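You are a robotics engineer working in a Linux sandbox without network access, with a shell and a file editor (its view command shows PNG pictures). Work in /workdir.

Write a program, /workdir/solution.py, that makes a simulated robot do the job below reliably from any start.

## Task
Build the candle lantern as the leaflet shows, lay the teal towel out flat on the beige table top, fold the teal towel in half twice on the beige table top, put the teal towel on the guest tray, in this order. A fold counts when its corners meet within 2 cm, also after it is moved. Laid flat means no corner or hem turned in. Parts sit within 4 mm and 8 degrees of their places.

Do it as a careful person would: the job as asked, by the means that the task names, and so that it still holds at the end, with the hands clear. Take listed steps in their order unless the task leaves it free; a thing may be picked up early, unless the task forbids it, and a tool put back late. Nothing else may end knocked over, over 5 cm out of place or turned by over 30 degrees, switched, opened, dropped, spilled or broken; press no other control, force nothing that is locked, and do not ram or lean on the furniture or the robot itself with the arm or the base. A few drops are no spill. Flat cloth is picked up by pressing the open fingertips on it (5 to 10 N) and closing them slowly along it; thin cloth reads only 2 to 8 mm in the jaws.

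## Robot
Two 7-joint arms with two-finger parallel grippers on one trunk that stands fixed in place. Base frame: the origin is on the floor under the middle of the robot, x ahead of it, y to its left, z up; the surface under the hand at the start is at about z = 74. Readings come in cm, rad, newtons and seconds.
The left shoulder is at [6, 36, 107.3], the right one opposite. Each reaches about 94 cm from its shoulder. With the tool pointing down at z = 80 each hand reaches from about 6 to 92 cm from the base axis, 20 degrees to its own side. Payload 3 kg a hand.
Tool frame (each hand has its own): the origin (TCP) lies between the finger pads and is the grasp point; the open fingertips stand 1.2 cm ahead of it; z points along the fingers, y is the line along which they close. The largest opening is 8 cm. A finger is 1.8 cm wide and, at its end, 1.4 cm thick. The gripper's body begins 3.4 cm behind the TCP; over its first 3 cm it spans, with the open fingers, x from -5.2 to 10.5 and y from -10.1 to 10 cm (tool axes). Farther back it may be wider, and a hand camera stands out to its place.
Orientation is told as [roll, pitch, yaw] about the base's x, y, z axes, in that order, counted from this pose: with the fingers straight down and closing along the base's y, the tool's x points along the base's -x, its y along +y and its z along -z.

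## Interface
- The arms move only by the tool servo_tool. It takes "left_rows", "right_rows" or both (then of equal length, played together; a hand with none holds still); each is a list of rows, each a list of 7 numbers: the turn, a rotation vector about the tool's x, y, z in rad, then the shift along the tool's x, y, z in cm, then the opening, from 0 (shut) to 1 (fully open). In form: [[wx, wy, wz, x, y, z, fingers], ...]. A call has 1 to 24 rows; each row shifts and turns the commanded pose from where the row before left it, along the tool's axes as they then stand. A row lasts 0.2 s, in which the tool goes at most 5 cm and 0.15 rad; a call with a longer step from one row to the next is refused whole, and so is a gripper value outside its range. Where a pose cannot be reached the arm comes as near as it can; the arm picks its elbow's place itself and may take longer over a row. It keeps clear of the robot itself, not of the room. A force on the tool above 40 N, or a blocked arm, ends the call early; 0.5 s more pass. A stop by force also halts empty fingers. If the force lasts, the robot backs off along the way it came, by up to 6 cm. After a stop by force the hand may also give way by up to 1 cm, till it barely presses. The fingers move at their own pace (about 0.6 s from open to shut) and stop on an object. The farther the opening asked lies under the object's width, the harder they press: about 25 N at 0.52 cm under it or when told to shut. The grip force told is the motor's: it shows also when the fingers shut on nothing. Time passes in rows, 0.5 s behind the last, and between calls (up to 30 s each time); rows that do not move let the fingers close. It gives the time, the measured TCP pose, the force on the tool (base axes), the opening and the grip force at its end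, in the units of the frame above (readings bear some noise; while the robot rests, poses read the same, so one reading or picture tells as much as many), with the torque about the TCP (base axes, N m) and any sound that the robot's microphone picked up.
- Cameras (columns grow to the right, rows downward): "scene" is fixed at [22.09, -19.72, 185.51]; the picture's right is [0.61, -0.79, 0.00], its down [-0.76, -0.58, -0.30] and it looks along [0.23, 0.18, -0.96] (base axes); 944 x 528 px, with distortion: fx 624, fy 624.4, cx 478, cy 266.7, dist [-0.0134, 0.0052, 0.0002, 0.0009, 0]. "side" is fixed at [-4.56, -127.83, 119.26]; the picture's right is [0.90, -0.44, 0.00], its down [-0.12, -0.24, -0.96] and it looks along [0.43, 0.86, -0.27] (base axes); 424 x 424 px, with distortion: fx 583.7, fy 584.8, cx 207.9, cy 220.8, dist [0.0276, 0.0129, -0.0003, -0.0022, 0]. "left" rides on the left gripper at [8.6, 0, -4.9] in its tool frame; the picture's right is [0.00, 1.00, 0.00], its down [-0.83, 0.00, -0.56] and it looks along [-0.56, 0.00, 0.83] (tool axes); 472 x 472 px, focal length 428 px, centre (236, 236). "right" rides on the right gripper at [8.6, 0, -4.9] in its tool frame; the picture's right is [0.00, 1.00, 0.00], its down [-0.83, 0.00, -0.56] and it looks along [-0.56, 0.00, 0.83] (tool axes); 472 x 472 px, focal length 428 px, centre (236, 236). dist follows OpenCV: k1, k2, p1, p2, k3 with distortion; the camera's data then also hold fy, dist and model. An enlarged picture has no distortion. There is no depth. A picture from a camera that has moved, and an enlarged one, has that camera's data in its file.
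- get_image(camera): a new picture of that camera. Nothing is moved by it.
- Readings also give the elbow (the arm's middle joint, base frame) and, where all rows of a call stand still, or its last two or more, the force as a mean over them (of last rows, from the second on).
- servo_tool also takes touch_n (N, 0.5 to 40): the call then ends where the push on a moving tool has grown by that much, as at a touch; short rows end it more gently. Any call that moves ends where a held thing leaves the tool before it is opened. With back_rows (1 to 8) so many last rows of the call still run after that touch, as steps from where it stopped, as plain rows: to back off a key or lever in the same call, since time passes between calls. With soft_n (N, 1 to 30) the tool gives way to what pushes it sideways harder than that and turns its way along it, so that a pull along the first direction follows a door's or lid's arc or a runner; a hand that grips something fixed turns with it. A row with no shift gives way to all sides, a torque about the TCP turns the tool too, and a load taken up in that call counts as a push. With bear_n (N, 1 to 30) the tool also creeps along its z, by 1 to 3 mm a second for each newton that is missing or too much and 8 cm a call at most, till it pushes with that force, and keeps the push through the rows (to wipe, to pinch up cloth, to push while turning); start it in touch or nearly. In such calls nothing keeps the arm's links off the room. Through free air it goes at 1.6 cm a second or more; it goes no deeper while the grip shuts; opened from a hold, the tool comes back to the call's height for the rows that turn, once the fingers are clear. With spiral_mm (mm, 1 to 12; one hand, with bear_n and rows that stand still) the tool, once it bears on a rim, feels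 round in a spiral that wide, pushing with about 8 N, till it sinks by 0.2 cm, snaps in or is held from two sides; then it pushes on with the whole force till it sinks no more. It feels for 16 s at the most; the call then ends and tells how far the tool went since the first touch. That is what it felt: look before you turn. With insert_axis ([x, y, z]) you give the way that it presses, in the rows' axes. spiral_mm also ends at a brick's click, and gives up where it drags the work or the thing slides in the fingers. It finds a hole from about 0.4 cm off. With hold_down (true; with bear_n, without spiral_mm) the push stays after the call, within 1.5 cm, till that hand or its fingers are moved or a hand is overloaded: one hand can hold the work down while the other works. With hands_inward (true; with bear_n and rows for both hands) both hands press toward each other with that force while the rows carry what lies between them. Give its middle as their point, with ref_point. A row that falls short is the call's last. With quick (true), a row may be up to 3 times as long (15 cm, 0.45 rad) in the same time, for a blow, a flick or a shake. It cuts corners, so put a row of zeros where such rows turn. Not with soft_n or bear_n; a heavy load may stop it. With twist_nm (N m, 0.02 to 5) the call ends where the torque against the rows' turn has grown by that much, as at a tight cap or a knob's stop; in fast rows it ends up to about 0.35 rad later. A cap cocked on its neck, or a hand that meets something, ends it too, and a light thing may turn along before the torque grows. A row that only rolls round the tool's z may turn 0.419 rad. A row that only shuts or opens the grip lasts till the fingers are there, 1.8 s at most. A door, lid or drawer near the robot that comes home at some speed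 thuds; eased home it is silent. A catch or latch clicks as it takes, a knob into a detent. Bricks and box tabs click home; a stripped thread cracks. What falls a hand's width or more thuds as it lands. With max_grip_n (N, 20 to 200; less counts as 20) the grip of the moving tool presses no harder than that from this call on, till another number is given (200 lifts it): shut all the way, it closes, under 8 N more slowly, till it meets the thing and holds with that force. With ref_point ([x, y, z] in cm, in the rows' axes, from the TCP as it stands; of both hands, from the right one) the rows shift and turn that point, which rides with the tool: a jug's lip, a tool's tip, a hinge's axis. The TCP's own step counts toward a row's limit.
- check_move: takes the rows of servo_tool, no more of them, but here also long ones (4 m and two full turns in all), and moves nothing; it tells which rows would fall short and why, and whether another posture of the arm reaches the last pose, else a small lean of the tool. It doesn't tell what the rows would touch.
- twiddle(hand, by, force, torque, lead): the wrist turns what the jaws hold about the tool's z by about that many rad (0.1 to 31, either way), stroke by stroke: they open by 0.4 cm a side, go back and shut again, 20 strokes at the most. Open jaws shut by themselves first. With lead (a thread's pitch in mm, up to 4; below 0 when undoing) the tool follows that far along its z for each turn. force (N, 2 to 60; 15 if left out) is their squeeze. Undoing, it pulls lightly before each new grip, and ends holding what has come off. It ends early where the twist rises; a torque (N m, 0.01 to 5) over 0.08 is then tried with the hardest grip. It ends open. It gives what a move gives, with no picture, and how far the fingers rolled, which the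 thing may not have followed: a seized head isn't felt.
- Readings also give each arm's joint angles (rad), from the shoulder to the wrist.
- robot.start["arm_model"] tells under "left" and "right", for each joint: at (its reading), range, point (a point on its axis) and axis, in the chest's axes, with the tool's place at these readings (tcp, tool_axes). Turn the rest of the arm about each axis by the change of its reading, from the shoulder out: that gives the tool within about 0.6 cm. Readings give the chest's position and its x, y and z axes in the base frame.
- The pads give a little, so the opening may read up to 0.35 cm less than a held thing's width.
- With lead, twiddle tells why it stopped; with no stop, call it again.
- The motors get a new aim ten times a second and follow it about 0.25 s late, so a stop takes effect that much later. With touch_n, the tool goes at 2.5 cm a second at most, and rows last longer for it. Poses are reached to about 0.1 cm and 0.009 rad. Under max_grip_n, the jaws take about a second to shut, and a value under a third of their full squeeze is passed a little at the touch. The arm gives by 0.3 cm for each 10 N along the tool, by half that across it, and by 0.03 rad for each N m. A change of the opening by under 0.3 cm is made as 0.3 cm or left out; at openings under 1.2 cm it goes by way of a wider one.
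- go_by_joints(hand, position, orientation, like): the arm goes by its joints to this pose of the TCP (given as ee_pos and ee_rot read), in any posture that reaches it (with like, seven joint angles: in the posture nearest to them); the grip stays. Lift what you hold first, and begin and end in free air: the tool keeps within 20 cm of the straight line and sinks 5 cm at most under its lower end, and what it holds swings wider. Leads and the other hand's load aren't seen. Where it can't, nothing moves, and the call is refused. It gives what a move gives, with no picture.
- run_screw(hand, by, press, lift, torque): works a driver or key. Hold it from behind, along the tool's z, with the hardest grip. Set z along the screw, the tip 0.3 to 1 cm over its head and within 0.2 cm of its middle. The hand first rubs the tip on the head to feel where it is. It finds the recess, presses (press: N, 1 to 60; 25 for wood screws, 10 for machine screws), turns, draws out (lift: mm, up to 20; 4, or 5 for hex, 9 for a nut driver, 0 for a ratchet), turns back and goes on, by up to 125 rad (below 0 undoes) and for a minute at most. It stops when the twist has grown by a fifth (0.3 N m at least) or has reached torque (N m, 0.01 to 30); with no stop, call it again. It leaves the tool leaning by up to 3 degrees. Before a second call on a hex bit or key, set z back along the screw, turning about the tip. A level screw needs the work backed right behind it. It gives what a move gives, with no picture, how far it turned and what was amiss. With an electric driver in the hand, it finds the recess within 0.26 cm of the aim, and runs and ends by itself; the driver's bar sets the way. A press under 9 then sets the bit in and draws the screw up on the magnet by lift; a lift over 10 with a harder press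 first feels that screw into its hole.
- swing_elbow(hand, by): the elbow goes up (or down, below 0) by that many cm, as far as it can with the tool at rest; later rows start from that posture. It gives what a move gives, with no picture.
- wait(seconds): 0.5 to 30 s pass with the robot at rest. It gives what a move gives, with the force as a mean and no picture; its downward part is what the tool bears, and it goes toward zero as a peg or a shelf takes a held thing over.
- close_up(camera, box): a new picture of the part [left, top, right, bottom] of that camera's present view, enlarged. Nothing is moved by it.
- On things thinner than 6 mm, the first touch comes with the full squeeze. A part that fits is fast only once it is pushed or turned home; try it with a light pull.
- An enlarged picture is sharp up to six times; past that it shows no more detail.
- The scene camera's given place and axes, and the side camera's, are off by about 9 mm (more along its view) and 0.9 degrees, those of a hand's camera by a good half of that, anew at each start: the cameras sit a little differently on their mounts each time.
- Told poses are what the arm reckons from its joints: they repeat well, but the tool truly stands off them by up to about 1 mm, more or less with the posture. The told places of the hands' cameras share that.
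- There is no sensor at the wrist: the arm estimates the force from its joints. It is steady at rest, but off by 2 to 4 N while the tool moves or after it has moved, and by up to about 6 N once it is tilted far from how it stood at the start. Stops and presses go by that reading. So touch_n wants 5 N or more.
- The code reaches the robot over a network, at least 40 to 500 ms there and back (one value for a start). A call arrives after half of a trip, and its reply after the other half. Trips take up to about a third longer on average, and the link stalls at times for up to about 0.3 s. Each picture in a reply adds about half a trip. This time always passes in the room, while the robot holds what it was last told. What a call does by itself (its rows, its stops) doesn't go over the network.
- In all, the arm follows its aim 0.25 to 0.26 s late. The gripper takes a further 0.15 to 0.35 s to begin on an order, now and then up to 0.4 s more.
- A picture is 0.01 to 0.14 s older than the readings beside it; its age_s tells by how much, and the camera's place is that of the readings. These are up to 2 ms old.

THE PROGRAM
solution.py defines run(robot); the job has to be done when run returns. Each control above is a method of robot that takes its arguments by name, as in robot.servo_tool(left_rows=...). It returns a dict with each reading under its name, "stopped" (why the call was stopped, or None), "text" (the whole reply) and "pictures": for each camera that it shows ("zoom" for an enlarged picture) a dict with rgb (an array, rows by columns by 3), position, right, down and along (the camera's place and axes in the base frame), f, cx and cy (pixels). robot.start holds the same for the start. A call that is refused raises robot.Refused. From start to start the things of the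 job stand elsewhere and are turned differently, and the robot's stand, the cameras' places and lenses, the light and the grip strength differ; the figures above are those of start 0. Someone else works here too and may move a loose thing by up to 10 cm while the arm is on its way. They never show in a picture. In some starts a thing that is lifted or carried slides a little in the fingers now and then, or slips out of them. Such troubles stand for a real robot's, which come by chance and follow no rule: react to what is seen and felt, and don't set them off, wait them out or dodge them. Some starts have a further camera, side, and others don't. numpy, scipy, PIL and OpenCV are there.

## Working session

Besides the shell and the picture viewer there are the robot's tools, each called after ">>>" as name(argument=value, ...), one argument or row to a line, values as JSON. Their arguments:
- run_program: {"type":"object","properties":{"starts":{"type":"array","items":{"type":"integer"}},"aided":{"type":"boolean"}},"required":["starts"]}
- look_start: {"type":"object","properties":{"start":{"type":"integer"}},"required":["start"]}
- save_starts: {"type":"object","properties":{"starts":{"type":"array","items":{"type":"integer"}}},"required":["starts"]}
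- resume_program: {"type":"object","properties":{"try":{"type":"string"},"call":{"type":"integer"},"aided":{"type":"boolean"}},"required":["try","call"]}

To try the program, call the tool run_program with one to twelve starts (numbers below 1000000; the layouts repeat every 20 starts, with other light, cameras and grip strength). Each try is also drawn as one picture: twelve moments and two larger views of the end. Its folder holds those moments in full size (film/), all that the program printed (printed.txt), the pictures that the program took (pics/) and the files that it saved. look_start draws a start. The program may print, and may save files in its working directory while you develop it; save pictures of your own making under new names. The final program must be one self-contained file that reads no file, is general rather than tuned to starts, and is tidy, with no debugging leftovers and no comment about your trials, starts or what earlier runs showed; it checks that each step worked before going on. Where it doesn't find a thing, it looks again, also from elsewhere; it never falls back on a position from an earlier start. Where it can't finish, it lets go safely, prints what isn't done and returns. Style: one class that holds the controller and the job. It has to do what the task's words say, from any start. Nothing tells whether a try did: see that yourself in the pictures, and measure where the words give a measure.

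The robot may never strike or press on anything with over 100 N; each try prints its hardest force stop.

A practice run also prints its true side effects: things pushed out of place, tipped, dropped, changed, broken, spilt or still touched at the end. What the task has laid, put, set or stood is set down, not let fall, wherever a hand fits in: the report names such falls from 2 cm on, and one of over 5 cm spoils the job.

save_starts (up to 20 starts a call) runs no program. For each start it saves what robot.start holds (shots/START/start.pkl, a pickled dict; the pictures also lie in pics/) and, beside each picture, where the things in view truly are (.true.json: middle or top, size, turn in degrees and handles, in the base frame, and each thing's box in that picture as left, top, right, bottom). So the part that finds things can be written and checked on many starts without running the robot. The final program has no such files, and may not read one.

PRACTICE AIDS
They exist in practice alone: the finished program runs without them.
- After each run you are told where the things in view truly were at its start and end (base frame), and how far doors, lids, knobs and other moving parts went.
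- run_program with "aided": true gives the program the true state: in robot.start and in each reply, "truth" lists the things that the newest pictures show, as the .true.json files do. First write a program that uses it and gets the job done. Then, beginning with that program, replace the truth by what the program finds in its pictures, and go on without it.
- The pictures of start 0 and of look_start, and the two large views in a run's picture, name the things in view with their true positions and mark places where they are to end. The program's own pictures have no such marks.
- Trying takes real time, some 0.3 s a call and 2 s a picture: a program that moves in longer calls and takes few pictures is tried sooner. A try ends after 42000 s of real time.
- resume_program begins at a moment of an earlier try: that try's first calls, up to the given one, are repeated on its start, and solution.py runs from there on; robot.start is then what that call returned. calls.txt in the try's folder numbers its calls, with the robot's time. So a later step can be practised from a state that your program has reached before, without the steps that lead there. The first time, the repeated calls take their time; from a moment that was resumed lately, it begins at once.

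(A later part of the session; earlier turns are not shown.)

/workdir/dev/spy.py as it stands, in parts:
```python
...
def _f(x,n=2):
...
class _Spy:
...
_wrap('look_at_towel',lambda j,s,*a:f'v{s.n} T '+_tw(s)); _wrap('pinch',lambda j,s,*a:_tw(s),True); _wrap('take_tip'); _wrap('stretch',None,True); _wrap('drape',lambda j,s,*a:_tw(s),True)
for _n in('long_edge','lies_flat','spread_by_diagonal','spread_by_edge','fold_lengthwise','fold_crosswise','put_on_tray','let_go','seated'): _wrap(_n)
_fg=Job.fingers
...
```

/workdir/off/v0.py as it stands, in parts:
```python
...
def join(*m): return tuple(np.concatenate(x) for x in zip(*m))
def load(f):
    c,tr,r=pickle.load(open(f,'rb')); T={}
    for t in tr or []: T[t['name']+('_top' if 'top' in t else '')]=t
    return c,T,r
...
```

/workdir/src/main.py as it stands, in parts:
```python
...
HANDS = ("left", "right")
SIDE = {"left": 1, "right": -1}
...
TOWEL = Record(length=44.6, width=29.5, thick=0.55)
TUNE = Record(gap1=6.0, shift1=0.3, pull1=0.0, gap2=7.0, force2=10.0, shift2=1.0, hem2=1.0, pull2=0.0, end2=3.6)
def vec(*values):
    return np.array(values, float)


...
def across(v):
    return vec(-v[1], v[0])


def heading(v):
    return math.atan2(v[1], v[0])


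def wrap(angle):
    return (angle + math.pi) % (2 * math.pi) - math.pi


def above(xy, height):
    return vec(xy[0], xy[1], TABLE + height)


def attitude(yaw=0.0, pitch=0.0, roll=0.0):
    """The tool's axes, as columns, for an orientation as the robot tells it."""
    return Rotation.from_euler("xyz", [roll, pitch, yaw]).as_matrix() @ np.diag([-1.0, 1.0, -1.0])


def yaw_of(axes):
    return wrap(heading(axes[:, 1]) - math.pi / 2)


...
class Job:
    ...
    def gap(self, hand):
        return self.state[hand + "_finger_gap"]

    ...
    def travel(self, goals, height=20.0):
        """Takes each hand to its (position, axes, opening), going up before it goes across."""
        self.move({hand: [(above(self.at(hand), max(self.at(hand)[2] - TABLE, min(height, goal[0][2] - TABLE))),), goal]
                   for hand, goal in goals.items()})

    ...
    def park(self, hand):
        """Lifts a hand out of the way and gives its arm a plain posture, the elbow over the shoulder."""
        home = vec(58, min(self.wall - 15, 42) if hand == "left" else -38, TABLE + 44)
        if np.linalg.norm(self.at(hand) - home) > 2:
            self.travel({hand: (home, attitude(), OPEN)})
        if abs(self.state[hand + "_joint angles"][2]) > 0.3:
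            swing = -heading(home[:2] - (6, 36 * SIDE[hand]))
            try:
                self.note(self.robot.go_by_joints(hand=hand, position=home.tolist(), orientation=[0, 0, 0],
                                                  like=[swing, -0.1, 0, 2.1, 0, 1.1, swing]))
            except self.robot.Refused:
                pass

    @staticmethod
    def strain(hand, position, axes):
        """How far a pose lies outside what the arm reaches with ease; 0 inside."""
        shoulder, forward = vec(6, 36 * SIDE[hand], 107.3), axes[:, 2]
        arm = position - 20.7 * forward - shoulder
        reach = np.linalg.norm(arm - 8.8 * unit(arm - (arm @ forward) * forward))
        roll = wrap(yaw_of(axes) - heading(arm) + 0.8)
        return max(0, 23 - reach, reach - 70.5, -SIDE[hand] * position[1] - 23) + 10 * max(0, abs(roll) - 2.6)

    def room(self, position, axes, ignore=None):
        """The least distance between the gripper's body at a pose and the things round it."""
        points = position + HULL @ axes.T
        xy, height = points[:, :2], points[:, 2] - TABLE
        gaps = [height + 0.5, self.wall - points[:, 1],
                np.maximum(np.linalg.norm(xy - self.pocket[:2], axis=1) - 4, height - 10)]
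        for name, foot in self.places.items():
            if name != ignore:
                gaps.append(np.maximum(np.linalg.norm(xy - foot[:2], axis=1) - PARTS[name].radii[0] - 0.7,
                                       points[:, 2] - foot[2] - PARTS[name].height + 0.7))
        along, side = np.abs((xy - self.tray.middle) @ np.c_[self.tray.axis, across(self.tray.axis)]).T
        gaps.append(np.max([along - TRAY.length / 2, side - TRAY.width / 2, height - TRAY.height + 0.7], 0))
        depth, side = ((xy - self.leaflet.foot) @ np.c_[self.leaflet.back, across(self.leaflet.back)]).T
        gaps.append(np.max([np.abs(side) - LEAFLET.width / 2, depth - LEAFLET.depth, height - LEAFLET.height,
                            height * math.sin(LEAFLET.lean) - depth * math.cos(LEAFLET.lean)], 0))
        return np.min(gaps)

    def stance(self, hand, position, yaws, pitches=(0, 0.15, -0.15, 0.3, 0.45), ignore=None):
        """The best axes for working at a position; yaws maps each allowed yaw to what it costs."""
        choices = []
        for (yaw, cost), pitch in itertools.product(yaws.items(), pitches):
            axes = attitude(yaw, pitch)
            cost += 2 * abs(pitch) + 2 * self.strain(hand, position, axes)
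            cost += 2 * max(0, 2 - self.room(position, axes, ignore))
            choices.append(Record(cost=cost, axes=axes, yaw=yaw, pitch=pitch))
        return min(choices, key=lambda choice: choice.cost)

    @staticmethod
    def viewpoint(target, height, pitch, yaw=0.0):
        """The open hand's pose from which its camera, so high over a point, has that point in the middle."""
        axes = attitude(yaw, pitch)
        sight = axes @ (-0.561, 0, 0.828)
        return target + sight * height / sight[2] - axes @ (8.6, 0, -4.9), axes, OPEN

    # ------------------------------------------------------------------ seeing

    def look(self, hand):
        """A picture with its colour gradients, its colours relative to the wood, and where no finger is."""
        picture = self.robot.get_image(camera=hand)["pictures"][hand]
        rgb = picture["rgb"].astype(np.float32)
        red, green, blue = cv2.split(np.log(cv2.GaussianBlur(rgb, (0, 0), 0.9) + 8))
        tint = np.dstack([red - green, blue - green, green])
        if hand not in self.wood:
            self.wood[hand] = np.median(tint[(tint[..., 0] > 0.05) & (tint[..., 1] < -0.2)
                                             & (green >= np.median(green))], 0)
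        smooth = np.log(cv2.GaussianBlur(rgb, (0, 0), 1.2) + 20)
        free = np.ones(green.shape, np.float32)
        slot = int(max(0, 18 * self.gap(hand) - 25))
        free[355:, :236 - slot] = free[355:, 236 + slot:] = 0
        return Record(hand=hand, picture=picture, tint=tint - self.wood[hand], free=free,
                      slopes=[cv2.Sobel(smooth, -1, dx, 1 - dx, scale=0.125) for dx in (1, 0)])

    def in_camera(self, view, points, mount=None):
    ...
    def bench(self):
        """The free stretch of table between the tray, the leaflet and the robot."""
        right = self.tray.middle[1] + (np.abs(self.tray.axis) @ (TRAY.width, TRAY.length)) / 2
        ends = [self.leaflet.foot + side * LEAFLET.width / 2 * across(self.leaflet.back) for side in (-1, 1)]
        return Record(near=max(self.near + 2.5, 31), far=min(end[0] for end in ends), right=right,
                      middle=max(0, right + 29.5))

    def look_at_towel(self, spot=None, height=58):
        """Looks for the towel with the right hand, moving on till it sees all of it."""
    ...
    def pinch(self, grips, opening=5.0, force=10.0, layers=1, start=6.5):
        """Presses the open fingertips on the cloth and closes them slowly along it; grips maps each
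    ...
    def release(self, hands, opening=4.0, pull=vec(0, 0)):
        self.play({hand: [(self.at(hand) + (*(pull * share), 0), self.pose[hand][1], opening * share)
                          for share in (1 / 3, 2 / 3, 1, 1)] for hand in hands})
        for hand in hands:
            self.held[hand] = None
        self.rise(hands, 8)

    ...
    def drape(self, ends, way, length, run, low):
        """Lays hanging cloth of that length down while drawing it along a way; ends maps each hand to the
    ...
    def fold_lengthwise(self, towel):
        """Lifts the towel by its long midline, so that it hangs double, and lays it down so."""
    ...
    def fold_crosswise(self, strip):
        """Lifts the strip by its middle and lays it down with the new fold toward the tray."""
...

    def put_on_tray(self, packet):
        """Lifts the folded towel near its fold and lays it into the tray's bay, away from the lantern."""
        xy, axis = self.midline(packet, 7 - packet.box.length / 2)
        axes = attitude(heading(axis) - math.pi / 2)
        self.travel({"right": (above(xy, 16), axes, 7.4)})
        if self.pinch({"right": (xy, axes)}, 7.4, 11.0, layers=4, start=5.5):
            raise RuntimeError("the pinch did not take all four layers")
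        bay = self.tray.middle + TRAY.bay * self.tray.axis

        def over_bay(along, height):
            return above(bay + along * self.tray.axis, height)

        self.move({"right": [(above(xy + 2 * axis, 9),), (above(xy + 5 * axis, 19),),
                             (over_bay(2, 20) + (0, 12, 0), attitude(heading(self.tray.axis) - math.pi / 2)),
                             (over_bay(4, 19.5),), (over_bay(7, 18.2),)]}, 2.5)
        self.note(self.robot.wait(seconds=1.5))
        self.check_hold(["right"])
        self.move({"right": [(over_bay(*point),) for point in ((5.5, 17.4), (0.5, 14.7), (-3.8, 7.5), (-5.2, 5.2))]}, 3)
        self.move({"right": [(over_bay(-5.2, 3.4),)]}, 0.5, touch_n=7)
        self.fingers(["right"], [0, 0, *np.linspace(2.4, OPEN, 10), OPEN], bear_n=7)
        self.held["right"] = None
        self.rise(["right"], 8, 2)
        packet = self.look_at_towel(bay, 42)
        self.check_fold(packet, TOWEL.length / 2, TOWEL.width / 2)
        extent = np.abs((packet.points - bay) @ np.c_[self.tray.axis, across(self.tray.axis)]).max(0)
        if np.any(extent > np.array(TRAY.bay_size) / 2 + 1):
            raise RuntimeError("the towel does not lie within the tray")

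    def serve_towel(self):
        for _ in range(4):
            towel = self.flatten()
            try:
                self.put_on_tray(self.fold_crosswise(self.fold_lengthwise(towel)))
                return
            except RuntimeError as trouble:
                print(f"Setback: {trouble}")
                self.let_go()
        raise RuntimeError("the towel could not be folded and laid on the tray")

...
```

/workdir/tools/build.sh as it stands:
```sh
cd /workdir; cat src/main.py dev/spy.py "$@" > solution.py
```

View /workdir/v/a.png

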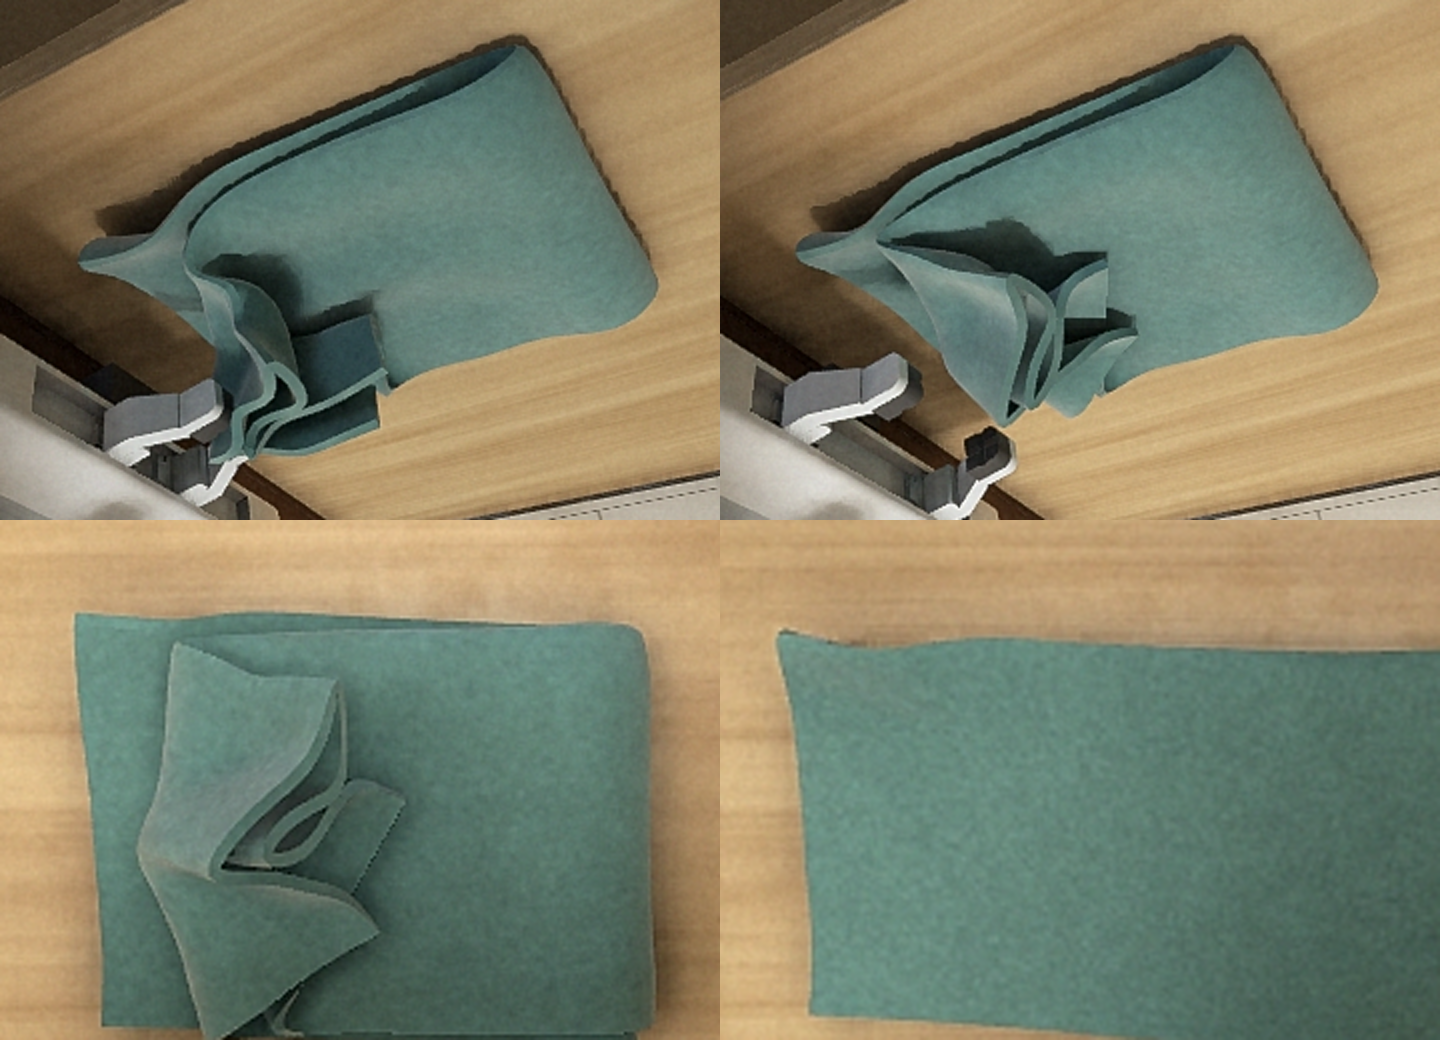

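```bash
cd /workdir && ls -d runs/01[0-5]*; for r in 010 011; do echo == $r; cat runs/${r}_*/log.txt | grep -i "truth\|towel\|tw\|lifted" | cut -c1-210 | head -30; done; sed -n 13,60p dev/e8.py | cut -c1-240
```

```text
runs/010_start18
runs/011_start18
runs/012_start18
runs/013_start18
runs/014_start18
runs/015_start18
== 010
[266.1] lifted | L [40.18, 20.2, 77.18] 0.46 [-0.2, 0.0, 0.8] | R [40.34, -20.16, 77.18] 0.41 [-1.5, 0.8, -1.5] None
[295.7] lifted | L [59.7, 20.98, 77.4] 0.72 [-0.8, -0.5, 0.8] | R [52.08, -32.95, 115.51] 7.99 [-1.3, -1.0, -0.6] None
[326.3] lifted | L [52.04, 32.75, 115.75] 7.99 [0.6, 0.2, 2.4] | R [58.07, -6.75, 78.18] 2.02 [-1.2, 0.2, 0.6] None
== 011
[265.6] lifted | L [40.28, 20.15, 77.18] 0.46 [-0.3, 0.1, 0.7] | R [40.32, -20.14, 77.13] 0.48 [-1.7, 0.9, -1.8] None
[296.6] lifted | L [62.99, 20.65, 77.18] 0.53 [-0.1, -1.8, 1.0] | R [52.01, -32.98, 115.57] 7.97 [-2.4, -0.9, -0.9] None
[326.4] lifted | L [52.15, 33.02, 115.59] 7.97 [-0.2, 0.4, 2.3] | R [60.97, -17.91, 77.57] 0.82 [-2.4, 0.1, -0.9] None
def release(s,U,gap,up=8):
    g0={h:s.last[h+'_finger_gap'] for h in U}; n=4
    s.play({h:[(s.pose[h][0]+A(*U[h],0)*(gap-g0[h])/2*max(0,min(k-1,n))/n,s.pose[h][1],(g0[h]+(gap-g0[h])*min(k,n)/n)/8) for k in range(1,n+3)] for h in U})
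    s.tw('opened',s.pic('left') and '')
    s.path({h:[(s.pose[h][0]+A(0,0,up),)] for h in U},v=2)
def job(robot):
    s=L(robot); s.pic('right'); s.tw('start')
    s.park=lambda h:(A(52,sgn(h)*33,116),rot(),1)
    s.note(robot.go_by_joints(hand='left',position=[52,33,116],orientation=[0,0,0],like=[0.07,-0.2,0,2.2,0,1.1,0.07])); s.sync('left'); s.say('reset',s.last['left_joint angles'],s.last['left_elbow'])
    K=s.corners_true(); o=np.argsort(K[:,0]); near,far=K[o[:2]],K[o[2:]]; near=near[np.argsort(near[:,1])]; fi=o[2:][np.argsort(far[:,1])]; far=K[fi]
    G={};U={};Wd={}
    for i,h in enumerate(('right','left')):
        u=unit(far[i]-near[i]); w=unit(near[1-i]-near[i]); a,b,gap=2.0,2.0,4.6
        G[h]=(near[i]+a*u+b*w,rot(0,0,s.yaw_for(u,1.57*sgn(h)))); U[h]=(u,w); Wd[h]=np.linalg.norm(far[i]-near[i])
    s.path({h:[(A(*G[h][0],TZ+18),G[h][1],0.6)] for h in G}); s.say('over',s.last['left_joint angles'],s.last['left_elbow'])
    pinch2(s,G,gap)
    RR={h:Rot.from_rotvec(A(0,-0.2,0)).as_matrix()@G[h][1] for h in G}
    s.path({h:[(A(*(G[h][0]+f*U[h][0]),TZ+1.2+z),RR[h] if f>5 else None) for f,z in((3,7),(11,12),(16,11))] for h in G},v=2.5)
    s.shot('left','mid'); s.shot('right','mid'); s.tw('mid'); far=s.corners_true()[fi]; P={}
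    for i,h in enumerate(('right','left')):
        u,w=U[h]; M=(far[i]-G[h][0])@u; Lh=Wd[h]-M; tg=far[i]-(Lh+0.4)*u+2*w+A(0,-1); print(h,M,Lh,tg)
        P[h]=[(A(*(tg-1.5*u),TZ+7),),(A(*tg,TZ+4.2),),(A(*tg,TZ+2.8),)]
    s.path(P,v=2.5); s.shot('left','held'); s.tw('fold1 held')
    release(s,{h:U[h][0] for h in G},4); s.shot('left','rel'); s.tw('released')
    s.path({'left':[s.park('left')],'right':[(*s.eye(far.mean(0)-A(7,0),55,0.4),1)]}); T=s.top('right','fold1'); s.show(T,'fold1'); s.say('parked',s.last['left_joint angles'],s.last['left_elbow'])
    # fold 2
    (c0,c1),(w,l),ang=cv2.minAreaRect(T.pts.astype(np.float32)); c=A(c0,c1); u=A(math.cos(math.radians(ang)),math.sin(math.radians(ang)))
    if w>l: w,l=l,w
    else: u=perp(u)
    u*=-np.sign(u[1]); v=perp(u); print('strip',c,w,l,u,v)
    a,gap=2.4,5.6; xy=c-u*(l/2-a)+1.0*v; R=rot(0,0,s.yaw_for(u))
    s.path({'right':[s.park('right')],'left':[(A(*xy,TZ+16),R,0.7)]})
    pinch2(s,{'left':(xy,R)},gap,thick=1.1,end=2.4); s.pic('side','h1'); s.shot('left','pinch2'); s.tw('pinch2')
    R2=Rot.from_rotvec(-0.2*A(*v,0)).as_matrix()@R
    s.path({'left':[(A(*(xy+f*u),TZ+1.2+z),R2 if f>5 else None) for f,z in((4,10),(16,18),(28,15))]},v=2.5); s.pic('side','h2'); s.shot('left','mid2'); s.tw('mid2')
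    K=s.corners_true(); e=K[np.argsort(K[:,1])[:2]].mean(0); M=(e-xy)@u; Lh=l-M; tg=xy+(M-Lh)*u; e=K[np.argsort(K[:,1])[:2]].mean(0); tg=tg+v*((e-tg)@v-(w/2-1.0-0.4)); print(M,Lh,tg)
    s.path({'left':[(A(*(tg-1.5*u),TZ+9),),(A(*tg,TZ+5.2),),(A(*tg,TZ+3.8),)]},v=2.5); s.pic('side','h3'); s.shot('left','held2'); s.tw('held2')
    release(s,{'left':u},5.5)
    s.path({'left':[s.park('left')]}); s.path({'right':[(*s.eye(c+u*l/4,40,0.4),1)]}); T=s.top('right','fold2'); s.show(T,'fold2'); s.pic('side','h4')
    (c0,c1),(w,l),ang=cv2.minAreaRect(T.pts.astype(np.float32)); c=A(c0,c1); u=A(math.cos(math.radians(ang)),math.sin(math.radians(ang)))
    if w>l: w,l=l,w
    else: u=perp(u)
    u*=np.sign(u[1]); print('packet',c,w,l,u)
    v=-perp(u); xy=c-u*(l/2-3.4)+1.5*v; R=rot(0,0,s.yaw_for(u))
    s.path({'right':[(A(*xy,TZ+16),R,1)]})
    pinch2(s,{'right':(xy,R)},8,force=11,thick=1.8,end=3); s.pic('side','h5'); s.shot('right','pinch3'); s.tw('pinch3')
    bay=A(s.cx-16.5,s.cy-34.5); R=rot(0,0,-math.pi/2); e=A(-1,0); b=bay+A(0,-1.5)
    s.path({'right':[(A(*(xy+3*u),TZ+11),),(A(*(xy+8*u),TZ+20),),(A(*(xy+9*u),TZ+25),),(A(*(b-7*e),TZ+25),R)]},v=2.5); s.pic('side','h6'); s.tw('carried')
```

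```bash
cd /workdir && for r in 010 011 014 015; do echo == $r; cat runs/${r}_*/log.txt | grep "open\|\[\[" | grep -v "| L" | cut -c1-190 | head -22; done; ls runs/010_start18/*.pkl | tr '\n' ' '; echo;  ls runs/011_start18/*.pkl | xargs -n1 basename | tr '\n' ' '
```

```text
== 010
       [[67.6, 22.5, 74.3], [38.3, 22.3, 74.3], [38.6, -22.3, 74.6], [68.1, -22.0, 74.5]] 1.0 74.8
       [[65.9, 22.4, 74.3], [56.4, 22.5, 84.6], [56.2, -21.5, 86.3], [66.2, -22.1, 74.5]] 0.52 86.6
       [[65.4, 22.4, 74.3], [62.2, 22.5, 75.2], [61.9, -21.5, 77.0], [65.9, -22.2, 74.6]] 0.5 77.4
       [[63.9, 22.3, 74.3], [64.6, 22.0, 76.2], [64.6, -22.4, 75.0], [64.3, -22.1, 74.4]] 0.51 76.2
       [[63.9, 22.3, 74.3], [64.6, 22.0, 76.2], [64.6, -22.4, 75.0], [64.3, -22.1, 74.4]] 0.51 76.2
       [[63.6, 21.6, 76.1], [63.8, 23.3, 77.6], [65.6, -19.9, 75.0], [65.3, -19.7, 74.4]] 0.5 78.3
       [[63.3, -6.7, 87.8], [63.6, -4.9, 89.0], [65.6, -19.9, 75.0], [65.3, -19.7, 74.4]] 0.26 90.0
       [[63.3, -14.0, 76.1], [63.7, -12.5, 77.1], [65.6, -19.9, 75.0], [65.3, -19.7, 74.4]] 0.26 79.7
       [[62.9, -16.7, 76.7], [64.3, -18.7, 75.3], [65.9, -17.5, 74.9], [65.5, -17.3, 74.3]] 0.27 77.9
       [[62.9, -14.0, 76.7], [63.7, -15.7, 75.3], [65.3, -14.7, 74.9], [65.0, -14.5, 74.3]] 0.17 80.9
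       [[51.8, -54.3, 85.6], [53.5, -55.0, 82.2], [54.4, -55.9, 81.8], [55.7, -54.7, 80.1]] 0.1 94.0
       [[49.9, -54.2, 77.4], [49.0, -54.9, 74.9], [52.4, -56.0, 74.9], [56.4, -55.1, 74.8]] 0.15 81.6
       [[47.6, -54.6, 76.6], [46.3, -54.8, 74.9], [52.6, -56.0, 74.9], [56.3, -55.1, 74.9]] 0.18 82.0
== 011
       [[67.6, 22.5, 74.3], [38.3, 22.3, 74.3], [38.6, -22.3, 74.6], [68.1, -22.0, 74.5]] 1.0 74.8
       [[66.0, 22.5, 74.3], [56.4, 22.5, 84.7], [56.3, -21.6, 86.0], [66.1, -22.1, 74.5]] 0.52 86.4
       [[66.7, 22.2, 74.3], [62.1, 21.5, 75.3], [61.3, -22.7, 76.6], [66.1, -22.1, 74.5]] 0.5 77.4
       [[66.9, 22.2, 74.3], [62.4, 21.1, 75.5], [61.0, -23.0, 78.0], [66.0, -21.9, 74.5]] 0.5 78.0
       [[66.9, 22.2, 74.3], [69.6, 20.4, 75.6], [65.6, -23.2, 74.7], [66.0, -21.9, 74.4]] 0.53 76.1
       [[66.9, 22.2, 74.3], [69.6, 20.4, 75.6], [65.6, -23.2, 74.7], [66.0, -21.9, 74.4]] 0.53 76.1
       [[67.0, 24.1, 74.3], [66.1, 20.1, 79.9], [65.9, -21.1, 74.7], [66.4, -19.8, 74.4]] 0.51 79.9
       [[68.0, 1.6, 76.2], [63.7, -11.1, 88.5], [65.9, -21.1, 74.7], [66.4, -19.8, 74.4]] 0.33 90.1
       [[67.6, -0.6, 77.2], [62.2, -17.8, 77.0], [65.7, -21.3, 74.7], [66.2, -20.0, 74.4]] 0.3 79.8
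       [[67.6, -1.2, 77.1], [62.3, -18.7, 76.8], [65.8, -21.8, 74.7], [66.4, -20.6, 74.4]] 0.31 79.8
       [[67.6, -1.0, 77.2], [63.6, -19.5, 75.6], [65.8, -21.8, 74.7], [66.4, -20.6, 74.4]] 0.31 79.9
       [[67.7, -4.5, 77.1], [64.2, -18.7, 78.4], [64.0, -21.4, 76.5], [65.8, -22.8, 74.4]] 0.28 79.9
       [[68.3, -52.7, 77.7], [63.7, -53.4, 99.4], [60.4, -52.8, 97.2], [55.6, -43.2, 80.5]] 0.12 100.2
       [[66.1, -52.7, 75.2], [48.2, -53.5, 78.9], [45.2, -53.0, 76.5], [51.4, -51.8, 74.8]] 0.22 81.0
       [[65.6, -54.1, 74.9], [45.2, -53.3, 78.2], [43.8, -54.7, 74.9], [51.7, -51.9, 74.8]] 0.24 80.8
       [[65.6, -54.2, 74.9], [44.3, -53.0, 76.6], [43.8, -54.7, 74.9], [51.7, -52.0, 74.9]] 0.25 81.0
== 014
       [[67.6, 22.5, 74.3], [38.3, 22.3, 74.3], [38.6, -22.3, 74.6], [68.1, -22.0, 74.5]] 1.0 74.8
h12b [69.96, -18.26, 89.18] [[70.2, 22.2, 75.2], [68.7, 22.4, 75.2], [69.2, -22.3, 74.9], [71.1, -21.7, 74.9]]
h12c [46.36, -18.23, 76.56] [[59.0, 22.4, 74.9], [58.4, 22.3, 74.3], [58.8, -22.3, 74.3], [59.3, -21.8, 75.0]]
       [[59.0, 22.4, 74.9], [58.5, 22.3, 74.3], [59.1, -22.2, 74.3], [59.7, -21.7, 75.0]] 0.51 76.8
h2p [55.5, -0.49, 77.35] [[59.9, 19.9, 74.9], [59.4, 19.8, 74.3], [60.0, -19.6, 74.3], [60.6, -18.9, 75.0]]
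h22b [55.59, -21.92, 97.12] [[62.1, -19.9, 76.1], [61.1, -21.3, 75.4], [61.3, -22.0, 75.5], [61.3, -23.8, 77.5]]
h22c [55.5, 9.43, 77.19] [[63.2, -8.6, 74.3], [61.7, -10.1, 74.8], [62.0, -10.4, 75.4], [62.2, -8.7, 76.2]]
       [[62.9, -9.5, 74.3], [61.4, -11.0, 74.8], [61.7, -11.3, 75.4], [61.9, -9.6, 76.2]] 0.27 78.3
h3a [54.39, -2.1, 78.06] [[61.5, -9.1, 74.3], [60.1, -10.7, 74.8], [60.2, -10.9, 75.4], [60.9, -8.9, 75.7]]
h3b [58.13, -48.52, 85.5] [[66.8, -45.8, 77.9], [67.6, -46.6, 80.4], [68.0, -46.6, 81.6], [66.1, -44.8, 81.8]]
h3c [58.22, -48.51, 78.46] [[66.2, -45.3, 74.9], [67.3, -44.1, 75.2], [68.0, -44.5, 76.0], [65.8, -43.1, 76.5]]
h3d [58.06, -48.6, 77.38] [[65.5, -44.0, 74.9], [66.6, -42.2, 74.9], [68.1, -42.4, 75.7], [66.2, -40.8, 76.2]]
       [[65.6, -44.2, 74.9], [66.7, -42.4, 74.9], [68.2, -42.5, 75.5], [66.4, -41.0, 76.1]] 0.22 79.7
== 015
       [[67.6, 22.5, 74.3], [38.3, 22.3, 74.3], [38.6, -22.3, 74.6], [68.1, -22.0, 74.5]] 1.0 74.8
h12b [70.23, -18.17, 89.19] [[70.3, 22.3, 77.0], [66.0, 22.2, 74.3], [66.5, -22.4, 74.3], [71.0, -21.9, 76.7]]
h12c [46.6, -18.17, 76.59] [[56.9, 22.3, 74.9], [59.8, 22.3, 74.3], [60.5, -22.3, 74.3], [57.6, -21.9, 75.1]]
       [[57.0, 22.4, 74.9], [59.8, 22.3, 74.3], [61.2, -21.9, 74.3], [58.5, -21.5, 75.1]] 0.56 76.7
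h2p [52.97, -0.43, 77.44] [[57.2, 20.1, 74.9], [60.0, 20.4, 74.3], [61.1, -20.1, 74.3], [58.3, -19.3, 75.1]]
h22b [53.11, -21.74, 97.26] [[58.7, -19.4, 75.8], [60.1, -21.2, 74.5], [60.1, -22.0, 74.6], [57.5, -23.8, 77.1]]
h22c [53.22, 9.62, 77.24] [[59.6, -8.4, 74.3], [60.2, -11.1, 74.3], [60.2, -11.7, 74.8], [57.5, -9.7, 76.1]]
       [[59.5, -8.8, 74.3], [60.1, -11.6, 74.3], [60.1, -12.2, 74.8], [57.5, -10.1, 76.1]] 0.28 78.4
h3a [53.81, 5.69, 78.03] [[60.0, -6.6, 74.3], [60.7, -9.4, 74.3], [60.7, -9.8, 74.8], [58.2, -7.3, 76.2]]
h3b [65.19, -48.61, 92.76] [[63.4, -40.4, 78.9], [67.0, -40.0, 76.7], [67.9, -39.6, 77.6], [69.1, -42.8, 79.7]]
h3c [51.66, -48.62, 79.06] [[62.5, -40.5, 74.9], [65.3, -39.7, 74.9], [65.5, -39.7, 75.4], [63.9, -42.6, 76.7]]
h3d [51.64, -48.68, 77.16] [[66.5, -41.3, 74.9], [69.4, -40.8, 74.9], [69.6, -40.9, 75.4], [67.7, -43.6, 76.8]]
       [[66.5, -41.3, 74.9], [69.4, -40.8, 74.9], [69.6, -40.9, 75.4], [67.7, -43.6, 76.8]] 0.27 78.8
runs/010_start18/h1.pkl runs/010_start18/h2.pkl runs/010_start18/h3.pkl runs/010_start18/h4.pkl runs/010_start18/h5.pkl runs/010_start18/h6.pkl runs/010_start18/h7.pkl runs/010_start18/h8.pkl runs/010_start18/p01_mid.pkl runs/010_start18/p02_mid.pkl runs/010_start18/p03_held.pkl runs/010_start18/p04_rel.pkl runs/010_start18/p05_fold1.pkl runs/010_start18/p06_pinch2.pkl runs/010_start18/p07_mid2.pkl runs/010_start18/p08_held2.pkl runs/010_start18/p09_fold2.pkl runs/010_start18/p10_pinch3.pkl runs/010_start18/p11_tray.pkl 
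h1.pkl h2.pkl h3.pkl h4.pkl h5.pkl h6.pkl h7.pkl h8.pkl p01_mid.pkl p02_mid.pkl p03_held.pkl p04_rel.pkl p05_fold1.pkl p06_pinch2.pkl p07_mid2.pkl p08_held2.pkl p09_fold2.pkl p10_pinch3.pkl p11_tray.pkl 
```

```bash
cd /workdir
python3 - <<'E'
import re
s=open('src/main.py').read()
s=s.replace("""            swing = -heading(home[:2] - (6, 36 * SIDE[hand]))""","""            swing = -SIDE[hand] * heading(home[:2] - (6, 36 * SIDE[hand]))""")
s=s.replace("roll = wrap(yaw_of(axes) - heading(arm) + 0.8)","roll = wrap(SIDE[hand] * (yaw_of(axes) - heading(arm)) + 0.8)")
a=s.index("    @staticmethod\n    def midline"); b=s.index("    def put_on_tray")
s=s[:a]+'''    @staticmethod
    def midline(towel, axis, along):
        """The point half way across the towel, so far along an axis from its middle."""
        lengthwise, crosswise = ((towel.points - towel.box.middle) @ np.c_[axis, across(axis)]).T
        return towel.box.middle + along * axis + crosswise[np.abs(lengthwise - along) < 2].mean() * across(axis)

    @staticmethod
    def leftward(towel):
        """The axis of the towel's rectangle that points most to the left."""
        axis = max((towel.box.axis, across(towel.box.axis)), key=lambda axis: abs(axis[1]))
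        return axis * np.sign(axis[1])

    def check_fold(self, towel, length, width):
        if not (-3 < towel.box.length - length < 2.2 and -2 < towel.box.width - width < 2.0
                and towel.area > 0.88 * towel.box.length * towel.box.width):
            raise RuntimeError(f"the folded towel measures {towel.box.length:.1f} by {towel.box.width:.1f} cm")

    def first_fold(self, towel):
        """Lifts the towel by its short midline, so that it hangs double, and lays it down to the right."""
        outward, grips, ends = -across(self.leftward(towel)), {}, {}
        x = min(max(self.near + 16.5, 42), self.bench.far - 16)
        for hand in HANDS:
            along = -SIDE[hand] * (TOWEL.width / 2 - 3.3)
            grips[hand] = self.midline(towel, outward, along) + TUNE.shift1 * across(outward), attitude(heading(outward))
            ends[hand] = vec(x + along, -12), attitude()
        self.travel({hand: (above(xy, 18), axes, TUNE.gap1) for hand, (xy, axes) in grips.items()})
        if self.pinch(grips, TUNE.gap1, start=3.2):
            raise RuntimeError("the towel's midline could not be pinched")
        self.drape(ends, vec(0, -1), 22.2, 28, 3.0)
        self.release(HANDS)
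        half = self.look_at_towel(vec(x, -2), 50)
        self.check_fold(half, TOWEL.width, TOWEL.length / 2)
        return half

    def second_fold(self, half):
        """Lifts the folded towel by its midline and lays it down with the new fold toward the robot."""
        axis, grips, ends = self.leftward(half), {}, {}
        nose = max(self.near + 8, 37)
        for hand in HANDS:
            along = SIDE[hand] * (half.box.width / 2 - 3.6)
            lean = attitude(-SIDE[hand] * math.pi / 2, TUNE.lean2)
            grips[hand] = (self.midline(half, axis, along) - TUNE.shift2 * across(axis) - 1.5 * lean[:2, 2],
                           attitude(heading(axis) - math.pi / 2 - SIDE[hand] * math.pi / 2, TUNE.lean2))
            ends[hand] = vec(nose, along) - 1.5 * lean[:2, 2], lean
        self.travel({hand: (above(xy, 18), axes, TUNE.gap2) for hand, (xy, axes) in grips.items()})
        if self.pinch(grips, TUNE.gap2, TUNE.force2, layers=2, start=3.8):
            raise RuntimeError("the pinch did not take both layers")
        self.drape(ends, vec(-1, 0), 14.8, min(23.6, self.bench.far - 2 - nose), TUNE.end2)
        self.release(HANDS, 5.0)
        packet = self.look_at_towel(vec(nose + 7, 0), 42)
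        self.check_fold(packet, TOWEL.length / 2, TOWEL.width / 2)
        return packet

'''+s[b:]
s=s.replace("""        xy, axis = self.midline(packet, 7 - packet.box.length / 2)
""","""        axis = self.leftward(packet)
        xy = self.midline(packet, axis, 7 - packet.box.length / 2)
""")
s=s.replace("self.put_on_tray(self.fold_crosswise(self.fold_lengthwise(towel)))","self.put_on_tray(self.second_fold(self.first_fold(towel)))")
s=re.sub(r"TUNE = Record\(.*\)","TUNE = Record(gap1=6.0, shift1=0.3, gap2=7.0, force2=10.0, shift2=0.2, lean2=-0.15, end2=3.6)",s)
open('src/main.py','w').write(s)
t=open('dev/spy.py').read().replace("'fold_lengthwise','fold_crosswise'","'first_fold','second_fold'")
open('dev/spy.py','w').write(t)
E
python3 - <<'E'
import json,glob
for f in glob.glob('/workdir/shots/18/pics/*.true.json'):
    for t in json.load(open(f))['things']:
        if t['name']=='leaflet': print(t)
E
cat > dev/x4.py <<'E'
def _T(j,tag):
    K=np.array(j.robot.truth.get('teal towel',{}).get('own_corners',np.zeros((4,3))))-[0,0,74]; D=max(np.linalg.norm((a-b)[:2]) for a in K for b in K)
    print(f"  {tag} t{j.state['t']:.0f}",' '.join(_f(k,1) for k in K),f'spread {D:.1f}','g',j.gap('left'),j.gap('right'))
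_wt=_Spy.__getattr__
def _job(j):
    j.tray=Record(middle=vec(60.4,-48.5),axis=vec(1,0)); j.pocket=vec(73.9,-48.5,75.55); j.leaflet=Record(foot=vec(80,-14),back=vec(1,0)); j.near,j.wall=38.4,51
    Job.check_fold=lambda *a:None
    ft=Job.find_towel; off=vec(0,0)
    def shifted(s,v,h=0.4):
        t=ft(s,v,h)
        if t: t.points=t.points+off; t.box.middle=t.box.middle+off
        return t
    Job.find_towel=shifted
    t=j.look_at_towel()
    if 'teal towel' in j.robot.truth:
        off[:]=np.array(j.robot.truth['teal towel']['own_corners']).mean(0)[:2]-t.points.mean(0); t.points=t.points+off; t.box.middle=t.box.middle+off; print('off',off)
    ch=Job.check_hold
    def hold(s,h): _T(s,'hang'); ch(s,h)
    Job.check_hold=hold
    p=j.second_fold(j.first_fold(t)); _T(j,'packet')
    j.put_on_tray(p); _T(j,'tray')
E
sh tools/build.sh dev/x4.py; python3 tools/mock.py 18 2; cut -c1-200 /tmp/mock/log.txt
```

```text
{'name': 'leaflet', 'centre': [93.0, -2.0, 87.3], 'size': [42.0, 19.3, 26.5], 'yaw': -86.0, 'tilt': 0, 'foot_top_z': [74.0, 100.5], 'box': [263, 104, 420, 249]}
{'name': 'leaflet', 'centre': [93.0, -2.0, 87.3], 'size': [42.0, 19.3, 26.5], 'yaw': -86.0, 'tilt': 0, 'foot_top_z': [74.0, 100.5], 'box': [564, 258, 772, 447]}
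{'name': 'leaflet', 'centre': [93.0, -2.0, 87.3], 'size': [42.0, 19.3, 26.5], 'yaw': -86.0, 'tilt': 0, 'foot_top_z': [74.0, 100.5], 'box': [296, 349, 472, 472]}
{'name': 'leaflet', 'centre': [93.0, -2.0, 87.3], 'size': [42.0, 19.3, 26.5], 'yaw': -86.0, 'tilt': 0, 'foot_top_z': [74.0, 100.5], 'box': [8, 352, 281, 472]}
5s #3 look_at_towel  -> towel(area 259 20.0x19.6 at [64.1 -14.3] ax [0.00 1.00] tips [54 -5]53 [56 -23]73 [74 -4]88 [73 -24]106 [56 -7]153) v1 T 
16s #8  pinch 6.0 -> ()  | L[52.6 -4.4 78.1] g1.6 f[0 0 0] R[75.5 -7.0 78.1] g1.6 f[0 0 0]
  hang t19 [0.0 0.0 -74.0] [0.0 0.0 -74.0] [0.0 0.0 -74.0] [0.0 0.0 -74.0] spread 0.0 g 1.6 1.6
22s #11  drape 22.2 3.0 -> None  | L[43.5 -12.0 77.0] g1.6 f[0 0 0] R[66.3 -12.0 77.0] g1.6 f[0 0 0]
32s #18  look_at_towel  -> towel(area 669 44.6x15.0 at [73.8 -12.0] ax [0.00 1.00] tips [66 -34]108 [66 10]108 [81 -34]108 [81 10]108) v3 T 
32s #18 first_fold  -> towel(area 669 44.6x15.0 at [73.8 -12.0] ax [0.00 1.00] tips [66 -34]108 [66 10]108 [81 -34]108 [81 10]108) 
44s #23  pinch 7.0 10.0 -> ()  | L[74.0 -7.9 78.5] g1.6 f[0 0 0] R[74.0 -16.1 78.5] g1.6 f[0 0 0]
  hang t46 [0.0 0.0 -74.0] [0.0 0.0 -74.0] [0.0 0.0 -74.0] [0.0 0.0 -74.0] spread 0.0 g 1.6 1.6
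48s #26  drape 14.8 23.6 3.6 -> None  | L[46.4 4.1 77.6] g1.6 f[0 0 0] R[46.4 -4.1 77.6] g1.6 f[0 0 0]
58s #31  look_at_towel  -> towel(area 339 22.6x15.0 at [46.4 7.2] ax [0.00 1.00] tips [39 -4]108 [39 18]108 [54 -4]108 [54 18]108) v4 T 
58s #31 second_fold  -> towel(area 339 22.6x15.0 at [46.4 7.2] ax [0.00 1.00] tips [39 -4]108 [39 18]108 [54 -4]108 [54 18]108) 
  packet t58 [0.0 0.0 -74.0] [0.0 0.0 -74.0] [0.0 0.0 -74.0] [0.0 0.0 -74.0] spread 0.0 g 8.0 8.0
67s #36  pinch 7.4 11.0 -> ()  | R[46.4 2.9 79.3] g1.6 f[0 0 0]
  hang t75 [0.0 0.0 -74.0] [0.0 0.0 -74.0] [0.0 0.0 -74.0] [0.0 0.0 -74.0] spread 0.0 g 8.0 1.6
86s #45  look_at_towel  -> towel(area 340 22.4x15.2 at [55.9 -48.5] ax [-1.00 0.00] tips [45 -56]108 [45 -41]108 [67 -56]108 [67 -41]108) v5 T 
86s #45 put_on_tray  -> None 
  tray t86 [0.0 0.0 -74.0] [0.0 0.0 -74.0] [0.0 0.0 -74.0] [0.0 0.0 -74.0] spread 0.0 g 8.0 8.0
END 86.49999999999997 real 0
```

```bash
cd /workdir && sed -i 's/lean2=-0.15/lean2=-0.08/' src/main.py && sh tools/build.sh dev/x4.py && python3 tools/mock.py 18 2 && tail -1 /tmp/mock/log.txt
```

```text
END 86.49999999999997 real 0
```

>>> resume_program(
  try="runs/006_start18",
  call=138,
  aided=true,
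)

```text
start 18: the program ran to its end; ended at 283 s after 13 calls; force stops 0; side effects: gt towel is still touched; picture: runs/018_start18/film.png
truly, at the start (base frame, cm): brass candle cup middle [45.7, 14.0, 75.1], turned 26.0 degrees; votive candle middle [77.5, 14.0, 76.7], turned 110.0 degrees; amber glass chimney middle [68.1, 30.9, 78.2], turned -30.0 degrees; teal towel middle [64.9, -14.2, 76.1], its own corners [[61.0, -8.5, 74.3], [74.8, -5.3, 75.4], [67.1, -28.9, 74.3], [53.9, -10.4, 75.0]], 28% lying open; beige table top top [73.4, -14.0, 74.0], turned -90.0 degrees; guest tray top [56.9, -48.5, 74.6], turned -90.0 degrees; guest tray middle [60.4, -48.5, 75.1], turned -90.0 degrees; leaflet middle [93.0, -2.0, 87.3], turned -86.0 degrees
truly, at the end (base frame, cm): brass candle cup middle [74.0, -48.4, 75.7], turned 26.0 degrees; votive candle middle [74.0, -48.3, 77.7], turned 110.0 degrees; amber glass chimney middle [74.0, -48.3, 79.2], turned -30.0 degrees; teal towel middle [54.0, 1.0, 77.9], its own corners [[68.9, 13.7, 74.3], [39.3, 14.1, 74.3], [39.9, -12.8, 74.5], [69.3, -11.0, 74.5]], 60% lying open; beige table top top [73.4, -14.0, 74.0], turned -90.0 degrees; guest tray top [56.9, -48.5, 74.6], turned -90.0 degrees; leaflet middle [93.0, -2.0, 87.3], turned -86.0 degrees
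```

```bash
cd /workdir; grep -v '^ *File\|\^\^\|~~' runs/018_start18/log.txt | cut -c1-260
```

```text
251s #4 look_at_towel  -> towel(area 1343 45.2x30.4 at [53.5 0.7] ax [-0.00 1.00] tips [39 -22]99 [68 -21]107 [38 23]108 [68 23]115) v1 T [67.6 22.5 0.3] [38.3 22.3 0.3] [38.6 -22.3 0.6] [68.1 -22.0 0.5] open 1.0
off [-0.30342907 -0.54897962]
   SHORT left ['first_fold'] [41.7 0.4 92.0] [45.6 9.3 98.5] [0.258, -0.094, 0.333, 2.414, 0.044, 0.826, 0.555]
   SHORT right ['first_fold'] [64.6 0.6 92.0] [62.6 0.5 99.2] [0.312, 0.517, 0.304, 1.557, -0.103, 1.168, 0.625]
   SHORT left ['pinch'] [41.7 0.4 77.2] [43.9 5.2 90.2] [-0.209, 0.162, 0.876, 2.433, -0.213, 0.618, 0.831]
   SHORT right ['pinch'] [64.6 0.6 77.2] [63.7 0.5 89.7] [0.339, 0.637, 0.264, 1.623, -0.161, 0.942, 0.656]
276s #10  pinch 6.0 -> () [68.1 19.9 0.3] [38.5 19.8 0.3] [38.9 -19.7 0.6] [68.4 -19.5 0.5] open 0.91 | L[41.9 0.6 77.8] g0.58 f[2 0 0] R[64.6 0.5 77.5] g0.43 f[-1 -1 -1]
   SHORT left ['drape'] [43.5 16.0 97.4] [41.9 0.6 85.8] [-0.51, 0.799, 1.26, 2.299, -1.063, 0.89, 1.473]
   SHORT right ['drape'] [66.3 16.0 97.4] [64.6 0.5 87.2] [0.33, 0.702, 0.269, 1.583, -0.185, 0.923, 0.658]
  hang t281 [68.7 14.2 0.3] [39.1 14.3 0.3] [39.1 -13.3 0.5] [68.6 -13.5 0.5] spread 40.5 g 0.58 0.43
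   !! #13 stopped in row 2 (left hand): the arm was blocked (upper arm on something outside); the commanded pose is now 
282s #13  drape 22.2 3.0 -> RAISED stopped in row 2 (left hand): the arm was blocked (upper arm [68.9 13.7 0.3] [39.3 14.1 0.3] [39.9 -12.8 0.5] [69.3 -11.0 0.5] open 0.6 | L[41.9 0.7 86.0] g0.58 f[-0 1 3] R[64.7 0.8 87.4] g0.43 f[-3 -1 -1]
282s #13 first_fold  -> RAISED stopped in row 2 (left hand): the arm was blocked (upper arm 
Traceback (most recent call last):
RuntimeError: stopped in row 2 (left hand): the arm was blocked (upper arm on something outside); the commanded pose is now the measured one
END 282.5 real 254
```

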